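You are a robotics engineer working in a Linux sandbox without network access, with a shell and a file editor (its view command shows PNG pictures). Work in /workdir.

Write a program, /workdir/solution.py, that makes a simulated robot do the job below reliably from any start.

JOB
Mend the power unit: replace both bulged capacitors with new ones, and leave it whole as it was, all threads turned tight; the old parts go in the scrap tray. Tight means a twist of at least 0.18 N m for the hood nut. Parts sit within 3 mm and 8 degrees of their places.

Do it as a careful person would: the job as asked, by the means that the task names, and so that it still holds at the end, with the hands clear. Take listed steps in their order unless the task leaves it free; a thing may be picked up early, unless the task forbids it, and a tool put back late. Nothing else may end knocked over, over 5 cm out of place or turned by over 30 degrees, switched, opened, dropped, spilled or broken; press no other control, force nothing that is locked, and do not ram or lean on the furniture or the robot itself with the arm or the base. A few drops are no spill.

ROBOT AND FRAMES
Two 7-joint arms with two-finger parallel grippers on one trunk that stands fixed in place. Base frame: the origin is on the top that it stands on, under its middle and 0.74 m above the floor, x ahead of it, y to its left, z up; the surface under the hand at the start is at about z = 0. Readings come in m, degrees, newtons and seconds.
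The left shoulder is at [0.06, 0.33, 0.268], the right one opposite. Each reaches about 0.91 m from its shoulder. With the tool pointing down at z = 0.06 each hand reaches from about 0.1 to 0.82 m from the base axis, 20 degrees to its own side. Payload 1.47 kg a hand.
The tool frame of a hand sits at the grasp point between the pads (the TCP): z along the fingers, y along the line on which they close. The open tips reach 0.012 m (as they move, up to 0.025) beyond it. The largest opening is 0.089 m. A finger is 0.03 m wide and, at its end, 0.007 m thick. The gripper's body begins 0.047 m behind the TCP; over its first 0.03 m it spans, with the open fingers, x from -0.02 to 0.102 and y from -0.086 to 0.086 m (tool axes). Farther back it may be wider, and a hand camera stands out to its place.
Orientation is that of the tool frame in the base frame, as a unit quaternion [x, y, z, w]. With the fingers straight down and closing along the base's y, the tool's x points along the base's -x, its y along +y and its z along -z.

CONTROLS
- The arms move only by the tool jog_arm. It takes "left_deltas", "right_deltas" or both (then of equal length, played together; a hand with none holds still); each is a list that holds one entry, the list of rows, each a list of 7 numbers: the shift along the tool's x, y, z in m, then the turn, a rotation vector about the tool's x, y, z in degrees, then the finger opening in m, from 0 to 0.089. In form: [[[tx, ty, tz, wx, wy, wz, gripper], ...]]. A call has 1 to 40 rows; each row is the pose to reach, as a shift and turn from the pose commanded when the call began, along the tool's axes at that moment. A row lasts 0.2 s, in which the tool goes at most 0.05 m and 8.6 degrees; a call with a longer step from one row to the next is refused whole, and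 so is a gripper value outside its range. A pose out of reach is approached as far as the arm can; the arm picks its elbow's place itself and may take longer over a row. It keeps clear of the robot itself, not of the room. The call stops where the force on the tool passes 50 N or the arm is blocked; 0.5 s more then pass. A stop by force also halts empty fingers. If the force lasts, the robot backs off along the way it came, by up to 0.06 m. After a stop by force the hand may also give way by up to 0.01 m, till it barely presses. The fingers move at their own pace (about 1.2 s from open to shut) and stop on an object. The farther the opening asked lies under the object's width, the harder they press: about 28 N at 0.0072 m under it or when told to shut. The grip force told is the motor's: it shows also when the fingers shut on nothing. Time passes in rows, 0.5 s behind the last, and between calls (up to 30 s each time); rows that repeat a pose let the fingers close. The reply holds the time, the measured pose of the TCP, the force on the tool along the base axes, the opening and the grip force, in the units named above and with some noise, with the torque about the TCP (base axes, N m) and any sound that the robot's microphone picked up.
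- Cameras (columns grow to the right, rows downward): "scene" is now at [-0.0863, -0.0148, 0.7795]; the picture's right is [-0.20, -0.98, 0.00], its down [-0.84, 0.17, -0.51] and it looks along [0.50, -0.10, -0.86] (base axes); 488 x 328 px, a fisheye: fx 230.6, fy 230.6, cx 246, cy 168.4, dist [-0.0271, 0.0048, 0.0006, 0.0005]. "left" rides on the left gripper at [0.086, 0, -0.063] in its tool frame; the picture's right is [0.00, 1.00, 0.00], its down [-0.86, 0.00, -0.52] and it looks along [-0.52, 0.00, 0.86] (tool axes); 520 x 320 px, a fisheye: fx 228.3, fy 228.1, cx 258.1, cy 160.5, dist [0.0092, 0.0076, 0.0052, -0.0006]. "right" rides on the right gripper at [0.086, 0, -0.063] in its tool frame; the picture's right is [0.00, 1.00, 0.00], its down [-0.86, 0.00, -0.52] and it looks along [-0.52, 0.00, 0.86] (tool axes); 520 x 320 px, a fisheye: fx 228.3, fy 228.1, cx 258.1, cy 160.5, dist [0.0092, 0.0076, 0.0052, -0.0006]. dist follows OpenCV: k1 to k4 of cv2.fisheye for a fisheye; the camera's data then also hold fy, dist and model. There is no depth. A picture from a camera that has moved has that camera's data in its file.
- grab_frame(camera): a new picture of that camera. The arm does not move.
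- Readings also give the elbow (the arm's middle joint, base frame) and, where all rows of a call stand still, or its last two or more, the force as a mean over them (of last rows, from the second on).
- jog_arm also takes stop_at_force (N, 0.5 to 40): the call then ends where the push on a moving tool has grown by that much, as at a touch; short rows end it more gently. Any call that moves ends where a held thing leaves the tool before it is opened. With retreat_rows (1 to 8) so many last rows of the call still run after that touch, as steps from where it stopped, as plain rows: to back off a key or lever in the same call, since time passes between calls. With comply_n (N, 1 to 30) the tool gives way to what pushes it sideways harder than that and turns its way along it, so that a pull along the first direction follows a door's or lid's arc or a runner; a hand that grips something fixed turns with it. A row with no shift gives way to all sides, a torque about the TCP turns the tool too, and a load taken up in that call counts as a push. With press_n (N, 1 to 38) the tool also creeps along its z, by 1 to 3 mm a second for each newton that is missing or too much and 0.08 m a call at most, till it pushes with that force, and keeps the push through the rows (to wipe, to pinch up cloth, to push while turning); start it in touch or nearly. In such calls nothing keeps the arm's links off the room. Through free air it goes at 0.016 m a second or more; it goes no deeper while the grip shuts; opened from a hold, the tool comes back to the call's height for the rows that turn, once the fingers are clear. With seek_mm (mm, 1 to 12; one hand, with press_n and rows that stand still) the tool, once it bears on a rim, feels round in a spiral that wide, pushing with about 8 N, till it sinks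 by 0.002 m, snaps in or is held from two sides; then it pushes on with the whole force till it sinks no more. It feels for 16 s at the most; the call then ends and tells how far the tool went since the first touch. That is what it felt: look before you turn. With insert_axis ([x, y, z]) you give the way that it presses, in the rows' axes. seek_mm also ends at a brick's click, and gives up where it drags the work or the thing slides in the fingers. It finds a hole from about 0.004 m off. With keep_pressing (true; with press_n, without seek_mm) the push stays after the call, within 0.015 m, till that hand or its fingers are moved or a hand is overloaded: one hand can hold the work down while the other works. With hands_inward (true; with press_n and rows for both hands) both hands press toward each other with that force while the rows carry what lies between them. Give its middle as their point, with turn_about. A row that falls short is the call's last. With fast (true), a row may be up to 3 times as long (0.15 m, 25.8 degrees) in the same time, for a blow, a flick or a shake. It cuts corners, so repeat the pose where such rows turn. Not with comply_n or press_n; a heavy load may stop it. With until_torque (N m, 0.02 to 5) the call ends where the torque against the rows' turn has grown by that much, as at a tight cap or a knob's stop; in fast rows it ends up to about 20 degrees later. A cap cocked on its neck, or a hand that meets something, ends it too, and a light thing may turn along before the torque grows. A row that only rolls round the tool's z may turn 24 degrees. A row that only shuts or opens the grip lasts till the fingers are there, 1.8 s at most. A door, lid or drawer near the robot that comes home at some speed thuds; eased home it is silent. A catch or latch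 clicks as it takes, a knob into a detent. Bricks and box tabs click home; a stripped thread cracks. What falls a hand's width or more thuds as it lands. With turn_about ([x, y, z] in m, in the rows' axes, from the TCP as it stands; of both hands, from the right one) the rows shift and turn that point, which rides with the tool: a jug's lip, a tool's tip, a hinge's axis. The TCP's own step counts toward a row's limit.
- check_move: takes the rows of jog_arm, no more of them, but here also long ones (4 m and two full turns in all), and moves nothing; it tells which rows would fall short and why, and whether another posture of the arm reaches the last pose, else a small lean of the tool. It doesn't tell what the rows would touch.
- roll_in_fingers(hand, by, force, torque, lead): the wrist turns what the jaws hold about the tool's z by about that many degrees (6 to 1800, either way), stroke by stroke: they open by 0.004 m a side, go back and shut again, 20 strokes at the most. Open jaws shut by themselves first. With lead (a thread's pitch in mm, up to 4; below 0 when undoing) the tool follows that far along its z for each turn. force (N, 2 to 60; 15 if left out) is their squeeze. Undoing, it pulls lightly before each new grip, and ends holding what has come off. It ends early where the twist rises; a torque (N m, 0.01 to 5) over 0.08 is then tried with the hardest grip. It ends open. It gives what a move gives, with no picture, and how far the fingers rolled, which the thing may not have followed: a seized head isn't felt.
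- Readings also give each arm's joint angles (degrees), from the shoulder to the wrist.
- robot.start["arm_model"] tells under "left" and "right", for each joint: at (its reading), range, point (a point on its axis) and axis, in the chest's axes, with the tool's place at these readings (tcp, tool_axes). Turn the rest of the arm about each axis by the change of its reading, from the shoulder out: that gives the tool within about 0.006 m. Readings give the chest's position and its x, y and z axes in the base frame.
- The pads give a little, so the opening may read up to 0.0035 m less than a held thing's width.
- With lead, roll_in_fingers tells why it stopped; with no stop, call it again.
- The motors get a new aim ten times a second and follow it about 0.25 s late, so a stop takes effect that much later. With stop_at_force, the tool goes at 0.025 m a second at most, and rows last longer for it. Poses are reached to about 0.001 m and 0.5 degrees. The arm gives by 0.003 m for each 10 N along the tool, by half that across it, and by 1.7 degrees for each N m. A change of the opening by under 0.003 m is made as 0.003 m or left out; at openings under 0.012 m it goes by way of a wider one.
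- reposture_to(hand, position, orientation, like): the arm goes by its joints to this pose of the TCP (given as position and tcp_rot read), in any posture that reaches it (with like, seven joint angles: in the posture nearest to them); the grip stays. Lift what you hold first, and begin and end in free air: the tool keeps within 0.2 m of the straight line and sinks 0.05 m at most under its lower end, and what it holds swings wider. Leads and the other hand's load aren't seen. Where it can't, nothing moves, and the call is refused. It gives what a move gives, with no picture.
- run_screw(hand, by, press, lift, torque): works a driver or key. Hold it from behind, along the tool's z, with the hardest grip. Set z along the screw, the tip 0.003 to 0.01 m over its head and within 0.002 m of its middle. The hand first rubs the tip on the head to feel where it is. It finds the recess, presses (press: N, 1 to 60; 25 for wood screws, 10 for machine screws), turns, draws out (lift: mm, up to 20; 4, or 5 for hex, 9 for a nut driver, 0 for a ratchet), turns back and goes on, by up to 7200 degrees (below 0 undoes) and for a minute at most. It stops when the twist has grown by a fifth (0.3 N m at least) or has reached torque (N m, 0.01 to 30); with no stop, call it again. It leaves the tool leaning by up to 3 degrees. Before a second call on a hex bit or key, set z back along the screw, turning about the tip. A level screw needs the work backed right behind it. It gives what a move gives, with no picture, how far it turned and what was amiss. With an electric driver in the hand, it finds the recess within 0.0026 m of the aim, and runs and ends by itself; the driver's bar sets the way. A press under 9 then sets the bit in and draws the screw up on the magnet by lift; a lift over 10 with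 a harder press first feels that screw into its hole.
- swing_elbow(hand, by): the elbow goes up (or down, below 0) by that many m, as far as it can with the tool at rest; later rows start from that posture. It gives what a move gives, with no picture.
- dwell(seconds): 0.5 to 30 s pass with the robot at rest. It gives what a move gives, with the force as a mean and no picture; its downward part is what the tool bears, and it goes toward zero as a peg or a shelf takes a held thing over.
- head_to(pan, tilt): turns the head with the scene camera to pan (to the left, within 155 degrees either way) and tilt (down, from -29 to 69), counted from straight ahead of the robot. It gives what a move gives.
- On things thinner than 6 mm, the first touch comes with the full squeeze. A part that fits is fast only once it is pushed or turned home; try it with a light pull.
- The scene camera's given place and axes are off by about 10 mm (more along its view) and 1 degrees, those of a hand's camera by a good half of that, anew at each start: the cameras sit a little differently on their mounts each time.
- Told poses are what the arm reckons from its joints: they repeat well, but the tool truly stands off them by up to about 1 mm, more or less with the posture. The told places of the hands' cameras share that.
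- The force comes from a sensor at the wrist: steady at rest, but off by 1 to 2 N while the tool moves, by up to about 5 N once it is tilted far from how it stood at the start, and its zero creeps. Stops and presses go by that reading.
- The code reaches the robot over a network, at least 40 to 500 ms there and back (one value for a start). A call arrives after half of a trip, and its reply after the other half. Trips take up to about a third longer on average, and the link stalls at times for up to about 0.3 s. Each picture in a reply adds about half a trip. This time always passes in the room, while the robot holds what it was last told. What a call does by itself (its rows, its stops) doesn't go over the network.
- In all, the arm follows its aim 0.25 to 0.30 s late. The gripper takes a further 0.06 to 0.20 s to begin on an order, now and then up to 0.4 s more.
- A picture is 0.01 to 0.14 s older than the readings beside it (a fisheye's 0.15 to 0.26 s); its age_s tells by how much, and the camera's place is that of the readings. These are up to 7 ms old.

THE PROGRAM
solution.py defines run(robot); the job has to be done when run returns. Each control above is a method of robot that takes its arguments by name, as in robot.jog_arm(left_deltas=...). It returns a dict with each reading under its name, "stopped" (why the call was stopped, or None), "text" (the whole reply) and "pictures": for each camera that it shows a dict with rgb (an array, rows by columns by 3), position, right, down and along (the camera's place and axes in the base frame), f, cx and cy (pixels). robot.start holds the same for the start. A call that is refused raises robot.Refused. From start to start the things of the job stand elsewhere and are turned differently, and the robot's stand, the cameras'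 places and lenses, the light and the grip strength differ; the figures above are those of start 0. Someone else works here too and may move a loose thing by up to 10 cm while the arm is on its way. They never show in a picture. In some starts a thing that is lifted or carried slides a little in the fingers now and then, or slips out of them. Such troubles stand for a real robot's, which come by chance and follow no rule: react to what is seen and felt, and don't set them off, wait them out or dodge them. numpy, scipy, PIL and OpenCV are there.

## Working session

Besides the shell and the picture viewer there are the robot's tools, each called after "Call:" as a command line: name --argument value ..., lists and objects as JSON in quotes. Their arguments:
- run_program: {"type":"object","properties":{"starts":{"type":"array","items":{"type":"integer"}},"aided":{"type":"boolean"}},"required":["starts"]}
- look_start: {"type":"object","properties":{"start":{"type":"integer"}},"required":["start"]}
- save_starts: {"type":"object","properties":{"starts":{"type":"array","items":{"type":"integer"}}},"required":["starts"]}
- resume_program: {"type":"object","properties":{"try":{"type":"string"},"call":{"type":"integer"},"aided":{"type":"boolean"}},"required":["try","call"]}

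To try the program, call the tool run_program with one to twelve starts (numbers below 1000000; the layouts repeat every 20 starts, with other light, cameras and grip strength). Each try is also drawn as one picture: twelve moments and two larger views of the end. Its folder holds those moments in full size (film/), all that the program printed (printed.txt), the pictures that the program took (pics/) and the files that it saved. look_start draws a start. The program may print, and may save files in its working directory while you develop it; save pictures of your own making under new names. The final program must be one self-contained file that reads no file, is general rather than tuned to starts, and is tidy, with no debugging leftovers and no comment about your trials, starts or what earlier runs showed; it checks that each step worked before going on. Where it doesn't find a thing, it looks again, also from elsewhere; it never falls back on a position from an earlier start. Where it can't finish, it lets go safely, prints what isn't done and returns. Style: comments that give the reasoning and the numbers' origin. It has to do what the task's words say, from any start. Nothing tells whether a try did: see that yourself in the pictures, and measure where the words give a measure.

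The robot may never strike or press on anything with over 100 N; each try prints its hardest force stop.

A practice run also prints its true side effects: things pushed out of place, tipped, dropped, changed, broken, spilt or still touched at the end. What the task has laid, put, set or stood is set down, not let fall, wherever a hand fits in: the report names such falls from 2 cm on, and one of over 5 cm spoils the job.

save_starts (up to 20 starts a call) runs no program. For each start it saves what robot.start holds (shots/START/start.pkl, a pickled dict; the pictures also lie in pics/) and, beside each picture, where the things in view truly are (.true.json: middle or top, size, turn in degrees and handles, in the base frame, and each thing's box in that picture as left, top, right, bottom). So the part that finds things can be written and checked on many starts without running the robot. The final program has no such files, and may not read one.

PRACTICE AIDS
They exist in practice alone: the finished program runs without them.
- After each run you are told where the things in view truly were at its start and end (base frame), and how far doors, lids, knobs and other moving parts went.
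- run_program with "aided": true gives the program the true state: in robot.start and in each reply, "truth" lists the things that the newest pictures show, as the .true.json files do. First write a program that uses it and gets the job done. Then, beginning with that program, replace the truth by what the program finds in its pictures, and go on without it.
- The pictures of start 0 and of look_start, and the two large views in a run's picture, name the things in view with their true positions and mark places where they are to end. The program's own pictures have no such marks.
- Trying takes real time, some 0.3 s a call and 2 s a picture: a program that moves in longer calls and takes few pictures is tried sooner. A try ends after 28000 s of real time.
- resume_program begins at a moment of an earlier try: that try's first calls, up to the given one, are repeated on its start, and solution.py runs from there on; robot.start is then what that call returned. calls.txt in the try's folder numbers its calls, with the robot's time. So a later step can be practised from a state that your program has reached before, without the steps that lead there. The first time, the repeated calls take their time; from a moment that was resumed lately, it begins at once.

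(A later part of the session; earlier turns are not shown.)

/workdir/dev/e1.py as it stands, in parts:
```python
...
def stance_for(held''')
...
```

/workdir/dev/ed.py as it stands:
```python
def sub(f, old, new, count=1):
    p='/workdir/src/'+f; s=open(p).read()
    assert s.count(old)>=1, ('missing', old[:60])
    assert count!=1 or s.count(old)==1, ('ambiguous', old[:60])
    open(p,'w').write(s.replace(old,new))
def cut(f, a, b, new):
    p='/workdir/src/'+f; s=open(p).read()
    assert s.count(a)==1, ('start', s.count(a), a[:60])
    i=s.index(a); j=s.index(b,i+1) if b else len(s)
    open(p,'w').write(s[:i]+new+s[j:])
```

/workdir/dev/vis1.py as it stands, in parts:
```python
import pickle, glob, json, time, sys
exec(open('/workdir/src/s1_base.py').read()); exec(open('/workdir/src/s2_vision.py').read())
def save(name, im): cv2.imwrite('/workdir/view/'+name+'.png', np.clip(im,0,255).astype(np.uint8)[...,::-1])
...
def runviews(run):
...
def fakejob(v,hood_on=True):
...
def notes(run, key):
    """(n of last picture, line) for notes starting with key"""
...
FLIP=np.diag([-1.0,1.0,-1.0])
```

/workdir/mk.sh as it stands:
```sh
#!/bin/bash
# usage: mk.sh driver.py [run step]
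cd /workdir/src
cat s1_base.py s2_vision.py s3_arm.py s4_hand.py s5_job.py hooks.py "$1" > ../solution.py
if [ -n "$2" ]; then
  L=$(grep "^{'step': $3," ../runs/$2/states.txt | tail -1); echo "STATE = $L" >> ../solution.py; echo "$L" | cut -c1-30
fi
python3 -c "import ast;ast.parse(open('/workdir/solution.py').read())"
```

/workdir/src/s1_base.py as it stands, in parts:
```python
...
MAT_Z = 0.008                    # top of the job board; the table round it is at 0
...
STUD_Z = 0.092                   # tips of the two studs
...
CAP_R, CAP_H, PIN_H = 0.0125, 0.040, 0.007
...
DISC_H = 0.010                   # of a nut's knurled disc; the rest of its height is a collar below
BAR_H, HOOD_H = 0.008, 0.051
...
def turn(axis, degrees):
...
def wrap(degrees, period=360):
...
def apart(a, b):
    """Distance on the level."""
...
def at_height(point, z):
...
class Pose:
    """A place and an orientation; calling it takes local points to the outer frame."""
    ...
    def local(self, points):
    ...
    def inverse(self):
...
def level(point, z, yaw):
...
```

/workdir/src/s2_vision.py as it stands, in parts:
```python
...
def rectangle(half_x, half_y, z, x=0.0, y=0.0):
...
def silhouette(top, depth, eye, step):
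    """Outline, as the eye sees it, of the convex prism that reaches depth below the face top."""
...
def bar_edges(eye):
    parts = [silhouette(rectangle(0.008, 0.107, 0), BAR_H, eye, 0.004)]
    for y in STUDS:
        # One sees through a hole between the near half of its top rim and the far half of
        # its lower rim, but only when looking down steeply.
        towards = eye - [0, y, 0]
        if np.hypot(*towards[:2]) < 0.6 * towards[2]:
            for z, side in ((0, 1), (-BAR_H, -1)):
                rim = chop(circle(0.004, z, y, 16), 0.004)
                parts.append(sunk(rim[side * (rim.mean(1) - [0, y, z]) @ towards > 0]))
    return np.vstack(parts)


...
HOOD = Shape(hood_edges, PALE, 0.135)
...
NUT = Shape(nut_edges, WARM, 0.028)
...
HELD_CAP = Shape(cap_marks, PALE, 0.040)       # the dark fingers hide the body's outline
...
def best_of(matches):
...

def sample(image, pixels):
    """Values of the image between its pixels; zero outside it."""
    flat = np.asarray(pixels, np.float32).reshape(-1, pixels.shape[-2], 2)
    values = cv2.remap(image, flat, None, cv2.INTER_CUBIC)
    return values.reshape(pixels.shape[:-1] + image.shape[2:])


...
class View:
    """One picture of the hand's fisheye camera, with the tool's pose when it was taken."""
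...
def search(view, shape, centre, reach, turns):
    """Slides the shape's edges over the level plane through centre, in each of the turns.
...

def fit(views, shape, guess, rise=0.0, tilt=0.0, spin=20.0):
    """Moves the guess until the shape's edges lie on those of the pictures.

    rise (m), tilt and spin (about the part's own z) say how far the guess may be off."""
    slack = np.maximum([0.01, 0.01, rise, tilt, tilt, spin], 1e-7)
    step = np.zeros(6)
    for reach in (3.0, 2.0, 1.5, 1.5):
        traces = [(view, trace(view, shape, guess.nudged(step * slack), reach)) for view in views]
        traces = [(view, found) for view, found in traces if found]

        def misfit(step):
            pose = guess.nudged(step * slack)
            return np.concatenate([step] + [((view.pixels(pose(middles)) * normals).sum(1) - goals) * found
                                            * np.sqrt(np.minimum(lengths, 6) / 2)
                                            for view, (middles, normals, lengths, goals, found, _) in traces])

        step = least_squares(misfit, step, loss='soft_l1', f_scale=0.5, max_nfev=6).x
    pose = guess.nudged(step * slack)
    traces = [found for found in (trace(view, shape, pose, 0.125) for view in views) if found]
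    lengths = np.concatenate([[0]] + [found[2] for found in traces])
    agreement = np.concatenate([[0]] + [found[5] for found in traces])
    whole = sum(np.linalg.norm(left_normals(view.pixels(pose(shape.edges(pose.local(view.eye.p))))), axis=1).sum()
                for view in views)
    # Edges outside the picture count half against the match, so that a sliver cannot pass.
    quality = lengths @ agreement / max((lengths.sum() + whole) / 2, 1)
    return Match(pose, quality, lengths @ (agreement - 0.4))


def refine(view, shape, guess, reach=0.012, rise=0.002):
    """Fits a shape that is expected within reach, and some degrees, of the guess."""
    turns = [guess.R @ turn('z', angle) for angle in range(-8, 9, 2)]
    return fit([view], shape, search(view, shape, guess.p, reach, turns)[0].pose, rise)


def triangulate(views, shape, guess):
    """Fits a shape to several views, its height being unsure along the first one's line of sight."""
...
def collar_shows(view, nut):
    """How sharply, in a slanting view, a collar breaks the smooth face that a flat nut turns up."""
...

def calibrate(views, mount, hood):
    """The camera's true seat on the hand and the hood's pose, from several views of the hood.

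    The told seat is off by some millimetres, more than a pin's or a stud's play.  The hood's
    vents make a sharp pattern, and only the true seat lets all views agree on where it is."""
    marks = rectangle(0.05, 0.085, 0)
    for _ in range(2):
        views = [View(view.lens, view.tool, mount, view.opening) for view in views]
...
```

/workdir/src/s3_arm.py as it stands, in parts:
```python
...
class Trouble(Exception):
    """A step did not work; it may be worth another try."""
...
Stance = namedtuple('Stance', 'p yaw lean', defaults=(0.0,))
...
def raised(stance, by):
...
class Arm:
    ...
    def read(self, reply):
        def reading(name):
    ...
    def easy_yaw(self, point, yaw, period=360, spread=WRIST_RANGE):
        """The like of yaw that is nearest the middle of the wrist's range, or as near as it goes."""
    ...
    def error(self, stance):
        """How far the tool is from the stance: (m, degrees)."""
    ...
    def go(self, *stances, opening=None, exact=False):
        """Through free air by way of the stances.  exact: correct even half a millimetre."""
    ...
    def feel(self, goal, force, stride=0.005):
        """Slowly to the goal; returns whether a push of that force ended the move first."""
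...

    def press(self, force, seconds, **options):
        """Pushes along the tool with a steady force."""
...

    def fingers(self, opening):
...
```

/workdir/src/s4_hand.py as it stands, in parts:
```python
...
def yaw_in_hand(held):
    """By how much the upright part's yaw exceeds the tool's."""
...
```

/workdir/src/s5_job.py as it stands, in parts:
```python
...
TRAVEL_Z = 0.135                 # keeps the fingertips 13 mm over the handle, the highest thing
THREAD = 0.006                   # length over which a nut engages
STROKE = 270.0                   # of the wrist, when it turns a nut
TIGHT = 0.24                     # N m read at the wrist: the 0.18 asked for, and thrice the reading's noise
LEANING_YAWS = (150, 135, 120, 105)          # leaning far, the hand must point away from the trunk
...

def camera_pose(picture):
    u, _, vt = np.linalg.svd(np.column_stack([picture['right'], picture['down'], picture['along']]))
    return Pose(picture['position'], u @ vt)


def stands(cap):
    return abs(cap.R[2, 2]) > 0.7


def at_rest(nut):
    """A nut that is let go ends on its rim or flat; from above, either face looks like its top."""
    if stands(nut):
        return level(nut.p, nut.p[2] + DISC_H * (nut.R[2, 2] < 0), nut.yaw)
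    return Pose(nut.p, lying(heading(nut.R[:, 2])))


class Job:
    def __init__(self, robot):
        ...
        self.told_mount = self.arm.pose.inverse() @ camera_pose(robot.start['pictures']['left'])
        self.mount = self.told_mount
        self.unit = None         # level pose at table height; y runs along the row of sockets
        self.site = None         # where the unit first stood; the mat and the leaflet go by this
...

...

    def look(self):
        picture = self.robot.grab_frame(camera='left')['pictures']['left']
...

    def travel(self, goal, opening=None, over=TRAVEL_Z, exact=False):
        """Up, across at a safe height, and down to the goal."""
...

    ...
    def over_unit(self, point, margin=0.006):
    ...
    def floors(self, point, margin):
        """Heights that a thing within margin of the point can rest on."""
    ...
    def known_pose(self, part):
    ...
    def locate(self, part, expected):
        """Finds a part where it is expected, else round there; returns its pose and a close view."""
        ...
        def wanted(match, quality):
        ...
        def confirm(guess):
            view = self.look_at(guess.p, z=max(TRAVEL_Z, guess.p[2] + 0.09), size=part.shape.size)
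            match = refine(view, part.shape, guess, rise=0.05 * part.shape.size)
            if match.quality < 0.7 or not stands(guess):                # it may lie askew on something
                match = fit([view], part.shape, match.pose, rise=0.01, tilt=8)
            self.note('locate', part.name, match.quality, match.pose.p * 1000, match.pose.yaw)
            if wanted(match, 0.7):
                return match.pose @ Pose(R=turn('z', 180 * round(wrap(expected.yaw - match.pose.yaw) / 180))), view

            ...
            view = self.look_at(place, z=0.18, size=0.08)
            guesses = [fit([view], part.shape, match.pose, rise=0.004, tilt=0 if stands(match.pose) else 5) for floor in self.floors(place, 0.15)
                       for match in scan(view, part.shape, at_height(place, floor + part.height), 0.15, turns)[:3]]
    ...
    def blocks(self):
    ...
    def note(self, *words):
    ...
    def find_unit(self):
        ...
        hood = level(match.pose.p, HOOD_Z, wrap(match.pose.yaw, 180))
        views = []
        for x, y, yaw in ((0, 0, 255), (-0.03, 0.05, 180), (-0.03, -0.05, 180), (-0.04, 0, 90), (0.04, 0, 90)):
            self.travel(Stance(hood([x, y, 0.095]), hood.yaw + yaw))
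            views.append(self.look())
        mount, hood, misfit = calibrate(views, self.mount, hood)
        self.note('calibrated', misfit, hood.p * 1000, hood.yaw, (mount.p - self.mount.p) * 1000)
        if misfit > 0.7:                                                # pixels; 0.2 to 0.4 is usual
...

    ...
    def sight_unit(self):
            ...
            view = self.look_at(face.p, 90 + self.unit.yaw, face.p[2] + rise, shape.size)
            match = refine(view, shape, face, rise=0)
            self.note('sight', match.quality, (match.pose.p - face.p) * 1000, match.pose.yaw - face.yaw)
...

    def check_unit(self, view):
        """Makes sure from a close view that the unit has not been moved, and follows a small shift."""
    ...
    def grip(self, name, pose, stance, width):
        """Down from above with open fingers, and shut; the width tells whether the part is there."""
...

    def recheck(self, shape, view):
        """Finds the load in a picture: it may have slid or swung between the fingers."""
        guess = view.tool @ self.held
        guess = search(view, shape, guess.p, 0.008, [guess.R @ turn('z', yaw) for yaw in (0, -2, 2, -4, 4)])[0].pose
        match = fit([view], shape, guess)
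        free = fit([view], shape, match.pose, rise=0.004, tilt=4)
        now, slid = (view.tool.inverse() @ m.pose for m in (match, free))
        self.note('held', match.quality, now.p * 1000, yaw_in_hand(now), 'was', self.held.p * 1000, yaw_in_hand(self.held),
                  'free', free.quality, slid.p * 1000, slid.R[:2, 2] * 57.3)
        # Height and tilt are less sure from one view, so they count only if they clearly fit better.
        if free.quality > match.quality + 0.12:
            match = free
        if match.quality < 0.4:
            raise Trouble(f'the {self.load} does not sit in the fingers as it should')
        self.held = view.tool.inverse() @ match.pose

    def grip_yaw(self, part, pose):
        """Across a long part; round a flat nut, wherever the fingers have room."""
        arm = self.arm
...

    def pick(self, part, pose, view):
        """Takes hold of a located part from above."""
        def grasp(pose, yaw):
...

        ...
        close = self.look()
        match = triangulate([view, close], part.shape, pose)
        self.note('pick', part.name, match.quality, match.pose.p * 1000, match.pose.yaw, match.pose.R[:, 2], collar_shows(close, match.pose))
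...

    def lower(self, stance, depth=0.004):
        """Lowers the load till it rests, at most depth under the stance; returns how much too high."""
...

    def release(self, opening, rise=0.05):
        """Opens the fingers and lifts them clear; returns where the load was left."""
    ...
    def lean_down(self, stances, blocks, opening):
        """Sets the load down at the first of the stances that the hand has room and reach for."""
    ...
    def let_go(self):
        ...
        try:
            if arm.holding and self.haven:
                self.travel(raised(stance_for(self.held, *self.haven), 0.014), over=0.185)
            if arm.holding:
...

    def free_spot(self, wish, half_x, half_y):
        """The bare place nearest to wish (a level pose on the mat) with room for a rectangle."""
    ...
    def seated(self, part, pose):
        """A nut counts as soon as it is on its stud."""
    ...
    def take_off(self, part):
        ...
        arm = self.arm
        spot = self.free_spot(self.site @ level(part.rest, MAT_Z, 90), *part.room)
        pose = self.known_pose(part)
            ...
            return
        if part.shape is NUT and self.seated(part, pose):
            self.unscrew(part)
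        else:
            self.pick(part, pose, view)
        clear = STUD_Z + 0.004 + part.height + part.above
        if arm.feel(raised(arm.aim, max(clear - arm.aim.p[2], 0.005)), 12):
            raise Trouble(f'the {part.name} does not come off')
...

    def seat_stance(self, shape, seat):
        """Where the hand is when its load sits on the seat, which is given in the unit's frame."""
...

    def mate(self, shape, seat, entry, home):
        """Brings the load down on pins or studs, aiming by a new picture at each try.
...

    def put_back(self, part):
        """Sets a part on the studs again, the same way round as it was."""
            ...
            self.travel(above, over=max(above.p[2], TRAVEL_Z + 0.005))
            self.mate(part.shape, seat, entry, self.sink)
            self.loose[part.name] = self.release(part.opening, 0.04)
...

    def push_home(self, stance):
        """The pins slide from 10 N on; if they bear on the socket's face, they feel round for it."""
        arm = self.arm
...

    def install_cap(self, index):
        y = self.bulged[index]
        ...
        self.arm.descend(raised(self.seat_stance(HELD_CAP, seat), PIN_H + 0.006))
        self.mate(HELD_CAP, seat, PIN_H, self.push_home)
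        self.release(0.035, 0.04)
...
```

```bash
cd /workdir; cat > dev/e2.py <<'EOF'
exec(open('/workdir/dev/ed.py').read())
V,J='s2_vision.py','s5_job.py'
sub(V,'''def fit(views, shape, guess, rise=0.0, tilt=0.0, spin=20.0):
    """Moves the guess until the shape's edges lie on those of the pictures.

    rise (m), tilt and spin (about the part's own z) say how far the guess may be off."""
    slack = np.maximum([0.01, 0.01, rise, tilt, tilt, spin], 1e-7)''','''def fit(views, shape, guess, shift=0.01, rise=0.0, tilt=0.0, spin=20.0):
    """Moves the guess until the shape's edges lie on those of the pictures.

    shift, rise, tilt and spin (about the part's own z) say how far the guess may be off."""
    slack = np.maximum([shift, shift, rise, tilt, tilt, spin], 1e-7)''')
sub(V,'''def refine(view, shape, guess, reach=0.012, rise=0.002):
    """Fits a shape that is expected within reach, and some degrees, of the guess."""
    turns = [guess.R @ turn('z', angle) for angle in range(-8, 9, 2)]
    return fit([view], shape, search(view, shape, guess.p, reach, turns)[0].pose, rise)''','''def refine(view, shape, guess):
    """Fits a shape that is expected within 12 mm and 8 degrees of the guess, at its height."""
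    turns = [guess.R @ turn('z', angle) for angle in range(-8, 9, 2)]
    return fit([view], shape, search(view, shape, guess.p, 0.012, turns)[0].pose)''')
sub(V,'''def sample(image, pixels):''','''def preferring(likely, other):
    """The match that is likely beforehand, unless the other fits clearly better."""
    return other if other.quality > likely.quality + 0.1 else likely


def sample(image, pixels):''')
sub(V,'''    parts = [silhouette(rectangle(0.008, 0.107, 0), BAR_H, eye, 0.004)]
''','''    outline = silhouette(rectangle(0.008, 0.107, 0), BAR_H, eye, 0.004)
    ends = outline[np.ptp(outline[:, :, 1], axis=1) < 0.001]
    parts = [outline, ends, ends]                                       # only they tell its place lengthwise
''')
sub(V,'''def calibrate(views, mount, hood):''','''def camera_pose(picture):
    u, _, vt = np.linalg.svd(np.column_stack([picture['right'], picture['down'], picture['along']]))
    return Pose(picture['position'], u @ vt)


def told_seat(tools, cameras):
    """Where the told camera sits on the told tool, and the offset between the two kinds of reading.

    The offset, about 1 mm, stays put in the base frame; so turning the hand tells the two apart."""
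    terms = np.vstack([np.hstack([tool.R, np.eye(3, 2)]) for tool in tools])
    x = np.linalg.lstsq(terms, np.concatenate([camera.p - tool.p for tool, camera in zip(tools, cameras)]), rcond=None)[0]
    R = Rotation.from_matrix([tool.R.T @ camera.R for tool, camera in zip(tools, cameras)]).mean().as_matrix()
    return Pose(x[:3], R), Pose([*x[3:], 0])


def calibrate(views, mount, hood):''')
cut(J,'def camera_pose(picture):','def stands(cap):','')
sub(J,'''        self.mount = self.told_mount
''','''        self.mount, self.offset = self.told_mount, Pose()
''')
cut(J,'    def look(self):','    def travel(self','''    def view_of(self, picture):
        tool = self.offset.inverse() @ camera_pose(picture) @ self.told_mount.inverse()
        return View(picture, tool, self.mount, self.arm.width)

    def look(self):
        return self.view_of(self.robot.grab_frame(camera='left')['pictures']['left'])

''')
sub(J,'''        views = []
        for x, y, yaw in ((0, 0, 255)''','''        pictures, tools = [], []
        for x, y, yaw in ((0, 0, 255)''')
sub(J,'''            views.append(self.look())
        mount, hood, misfit = calibrate(views, self.mount, hood)
''','''            pictures.append(self.look().lens)
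            tools.append(self.arm.pose)
        self.told_mount, self.offset = told_seat(tools, [camera_pose(picture) for picture in pictures])
        mount, hood, misfit = calibrate([self.view_of(picture) for picture in pictures], self.told_mount, hood)
        self.note('told', self.told_mount.p * 1000, self.offset.p * 1000)
''')
sub(J,'''            match = refine(view, part.shape, guess, rise=0.05 * part.shape.size)
            if match.quality < 0.7 or not stands(guess):                # it may lie askew on something
                match = fit([view], part.shape, match.pose, rise=0.01, tilt=8)
            self.note('locate', part.name, match.quality, match.pose.p * 1000, match.pose.yaw)
            if wanted(match, 0.7):''','''            match = refine(view, part.shape, guess)
            if match.quality < 0.85:                                    # it may lie askew on something
                match = preferring(match, fit([view], part.shape, match.pose, rise=0.01, tilt=8))
            self.note('locate', part.name, match.quality, match.pose.p * 1000, match.pose.yaw)
            if wanted(match, 0.7 if stands(guess) else 0.62):''')
sub(J,"guesses = [fit([view], part.shape, match.pose, rise=0.004, tilt=0 if stands(match.pose) else 5) for floor in self.floors(place, 0.15)",
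      "guesses = [fit([view], part.shape, match.pose, tilt=0 if stands(match.pose) else 5) for floor in self.floors(place, 0.15)")
sub(J,"match = refine(view, shape, face, rise=0)","match = refine(view, shape, face)")
cut(J,'    def recheck(self','    def grip_yaw(self','''    def recheck(self, shape, view):
        """Finds the load in a picture: it may have slid or swung between the fingers.

        One view hardly tells a level shift from a slide down the fingers.  The grip is sure to
        about a millimetre, so more than that is taken for a slide."""
        was = view.tool @ self.held
        shifted = fit([view], shape, was)
        slid = best_of(fit([view], shape, Pose(was.p - [0, 0, by], was.R), shift=0.0001, rise=0.003, tilt=3)
                       for by in np.arange(-0.002, 0.009, 0.002))
        match = preferring(shifted, slid) if apart(shifted.pose.p, was.p) < 0.0015 else preferring(slid, shifted)
        now, free = (view.tool.inverse() @ m.pose for m in (shifted, slid))
        self.note('held', shifted.quality, now.p * 1000, yaw_in_hand(now), 'was', self.held.p * 1000, yaw_in_hand(self.held),
                  'free', slid.quality, free.p * 1000, free.R[:2, 2] * 57.3, 'SLID' * (match is slid))
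        if match.quality < (0.55 if shape is HOOD else 0.4):            # vents one step out still half match
            raise Trouble(f'the {self.load} does not sit in the fingers as it should')
        self.held = view.tool.inverse() @ match.pose

''')
cut(J,'        match = triangulate([view, close], part.shape, pose)','    def lower(self','''        match = preferring(fit([view, close], part.shape, pose), triangulate([view, close], part.shape, pose))
        self.note('pick', part.name, match.quality, match.pose.p * 1000, match.pose.yaw, match.pose.R[:, 2])
        # Someone may have moved it since the last picture.
        if fit([close], part.shape, match.pose).quality < 0.4 or match.quality < 0.5:
            raise Trouble(f'the {part.name} is no longer where it was seen')
        stance = grasp(match.pose, yaw if part.shape is NUT else yaw + wrap(match.pose.yaw - pose.yaw))
        self.arm.go(raised(stance, 0.025), exact=True)
        self.grip(part.name, match.pose, stance, part.width)
        self.note('gripped', self.held.p * 1000)

''')
sub(J,'''            if arm.holding and self.haven:
                self.travel''','''            if arm.holding and self.haven and not arm.lift(max(arm.aim.p[2] + 0.005, 0.185)):
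                self.travel''')
cut(J,'''        spot = self.free_spot(self.site @ level(part.rest, MAT_Z, 90), *part.room)''','''        if part.shape is NUT and self.seated(part, pose):''','''        rest = self.site @ level(part.rest, MAT_Z, 90)
        if part.name in self.loose:
            # It fell.  It may stay if it lies flat beside the unit; a nut, out of the hood's way.
            pose = self.loose[part.name] = self.locate(part, self.loose[part.name])[0]
            if not self.over_unit(pose.p) and pose.p[2] < MAT_Z + part.height + 0.004 \\
                    and (part.shape is not NUT or apart(pose.p, rest.p) < 0.03):
                return
        spot = self.free_spot(rest, *part.room)
        pose = self.known_pose(part)
''')
sub(J,'''            self.pick(part, pose, view)
        clear = STUD_Z + 0.004 + part.height + part.above
        if arm.feel(raised(arm.aim, max(clear - arm.aim.p[2], 0.005)), 12):''','''            self.pick(part, *self.locate(part, pose))
        clear = STUD_Z + 0.004 + part.height + part.above
        if arm.lift(max(clear, arm.aim.p[2] + 0.005)):''')
cut(J,'    def mate(self','    def put_back(self','''    def mate(self, shape, seat, entry, force):
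        """Brings the load down on pins or studs, aiming by a new picture at each try.

        entry: how far above its seat it first meets them; force: what may be used on it."""
        arm = self.arm
        for _ in range(4):
            arm.go(raised(self.seat_stance(shape, seat), entry + 0.006))
            view = self.look()
            self.recheck(shape, view)
            if shape is not HOOD:                                       # the hood hides the unit
                self.check_unit(view)
            stance = self.seat_stance(shape, seat)
            arm.go(raised(stance, entry + 0.003), exact=True)
            if self.push_home(stance, force):
                return
            if arm.lift(stance.p[2] + entry + 0.006):
                break
        raise Trouble(f'the {self.load} does not go in')

    def push_home(self, stance, force):
        """Down till the load is stopped; then a yielding push lets chamfers guide it.

        If it does not sink even so, it bears on a rim, and feels round for the hole."""
        arm = self.arm
        touch = left = self.lower(stance)
        self.note('touch', (arm.pose.p - stance.p) * 1000, arm.force)
        if left > SEATED:
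            arm.press(force, 2.0, comply_n=1)
            left = arm.pose.p[2] - stance.p[2]
            self.note('pushed', (arm.pose.p - stance.p) * 1000, arm.force)
        if left > max(touch - 0.003, SEATED):
            arm.press(force, 0.4, seek_mm=3)
            self.note('sought', (arm.pose.p - stance.p) * 1000, arm.force)
        return arm.pose.p[2] - stance.p[2] < SEATED

    def upside_down(self):
        """Whether the flat nut in the fingers has its collar up."""
        view = self.look()
        collar = collar_shows(view, fit([view], NUT, view.tool @ self.held).pose)
        self.note('collar', collar)
        return collar > 1.3                                             # 0.4 to 0.8 without, 2.5 with

    def tip_over(self, nut):
        """Turns the held nut by nearly a quarter, from its face to its rim or from there upright.

        At a lean of 72 degrees and 22 mm up, the fingertips and the motor just clear the mat."""
        arm = self.arm
        if stands(arm.pose @ self.held):                                # 72 degrees would not do: start from -10
            pose = self.loose[nut.name] = self.release(nut.opening, 0.025)
            stance = Stance(pose.p + turn('z', arm.aim.yaw) @ [-0.005, 0, 0.0185], arm.aim.yaw, -10.0)
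            arm.go(raised(stance, 0.025), exact=True)
            self.grip(nut.name, pose @ Pose([0, 0, -DISC_H], turn('x', 180)), stance, nut.width)
        arm.go(arm.aim._replace(p=at_height(arm.aim.p, TRAVEL_Z)))
        spot = self.free_spot(self.site @ level([-0.14, -0.1], MAT_Z, 0), 0.04, 0.04)
        stances = [stance_for(self.held, spot.p, arm.easy_yaw(spot.p, yaw), 72.0) for yaw in LEANING_YAWS]
        stances = [stance._replace(p=at_height(stance.p, MAT_Z + 0.022)) for stance in stances]
        self.loose[nut.name] = self.lean_down(stances, self.blocks(), 0.036)

    def take_upright(self, part):
        """Picks a loose part up, the right way up; returns False if it is on its seat already."""
        for _ in range(7):
            pose, view = self.locate(part, self.loose[part.name])
            self.loose[part.name] = pose
            if self.seated(part, pose):
                return False
            self.pick(part, pose, view)
            if part.shape is not NUT or stands(pose) and not self.upside_down():
                self.haven = pose.p, self.arm.aim.yaw
                return True
            self.tip_over(part)
        raise Trouble(f'the {part.name} cannot be turned upright')

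''')
sub(J,"self.mate(part.shape, seat, entry, self.sink)","self.mate(part.shape, seat, entry, 6)")
cut(J,'''    def push_home(self, stance):
        """The pins slide''','    def install_cap(self','')
sub(J,"self.mate(HELD_CAP, seat, PIN_H, self.push_home)","self.mate(HELD_CAP, seat, PIN_H, 18)                            # the pins slide from 10 N on")
sub(J,"STROKE = 270.0 ","SEATED = 0.0025                  # a load this near its seat's height is home\nSTROKE = 270.0 ")
sub('s3_arm.py','''    def press(self, force''','''    def lift(self, z):
        """Straight up; returns whether the load is caught.  A pull of 13 N would tip the unit."""
        goal = self.aim._replace(p=at_height(self.aim.p, z))
        caught = self.feel(goal, 10 + np.clip(self.force[2], 0, 20))    # a push that is left eases first
        if not caught and self.error(goal)[0] > 0.0015:
            self.go(goal)
        return caught

    def press(self, force''')
EOF
python3 dev/e2.py && ./mk.sh d_all.py && cat > dev/c5.py <<'EOF'
exec(open('/workdir/dev/vis1.py').read())
vs=runviews('019_start87')
for n in (125,174,254):
    l=dict(notes('019_start87','* REF left nut'))[n]
    v=[float(x) for x in re.findall(r'-?\d+\.?\d*(?:e-?\d+)?',l)]
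    w=vs[n]
    for z in ([17,18.5,20] if n==125 else [14.5]):
        g=search(w,NUT,w.tool([0,0,z/1000]),0.008,[np.eye(3)])[0].pose
        m=fit([w],NUT,g); print(n,z,m.quality,w.tool.local(m.pose.p)*1000,collar_shows(w,m.pose))
for run,n0 in (('019_start85',185),('019_start82',200),('019_start88',239)):
    vs=runviews(run); w=vs[n0]; j=fakejob(w); j.load='hood'
    l=dict(notes(run,'* held'))[n0]; v=[float(x) for x in re.findall(r'-?\d+\.?\d*(?:e-?\d+)?',l)]
    j.held=Pose([{185:0.001,200:-0.0025,239:0.0004}[n0],0,0.028],FLIP@turn('z',v[8])); t=time.time(); j.recheck(HOOD,w); print(time.time()-t)
EOF
python3 dev/c5.py
```

```text
125 17 0.4586491471213131 [ 1.38  2.58 16.77] 3.6144044
125 18.5 0.45076915942122964 [ 1.9   1.45 18.17] 4.503991
125 20 0.4283285696596805 [ 2.06  1.82 19.65] 4.9627805
174 14.5 0.8076619726574226 [-0.61  1.26 14.5 ] 0.33749878
254 14.5 0.825844712224816 [ 0.67  1.38 14.53] 0.41621432
   * held 0.04217235854165816 [ 2.11  0.56 28.  ] -89.7868456424531 was [ 1.  0. 28.] -89.99999999999999 free 0.7101958810653954 [ 1.15  0.7  36.08] [0.63 0.08] SLID
0.1864328384399414
   * held 0.4097374393616652 [-1.8   0.34 28.01] -90.37763589799462 was [-2.5  0.  28. ] -90.42999999999999 free 0.742832201903139 [-2.93  0.57 33.71] [ 0.44 -0.12] SLID
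0.17928838729858398
   * held 0.5180495871001941 [-1.1  -0.08 28.  ] -89.79796219695778 was [ 0.4  0.  28. ] -89.53 free 0.700199694587645 [ 0.58 -0.38 26.76] [-3.57  0.36] SLID
0.18584942817687988
```

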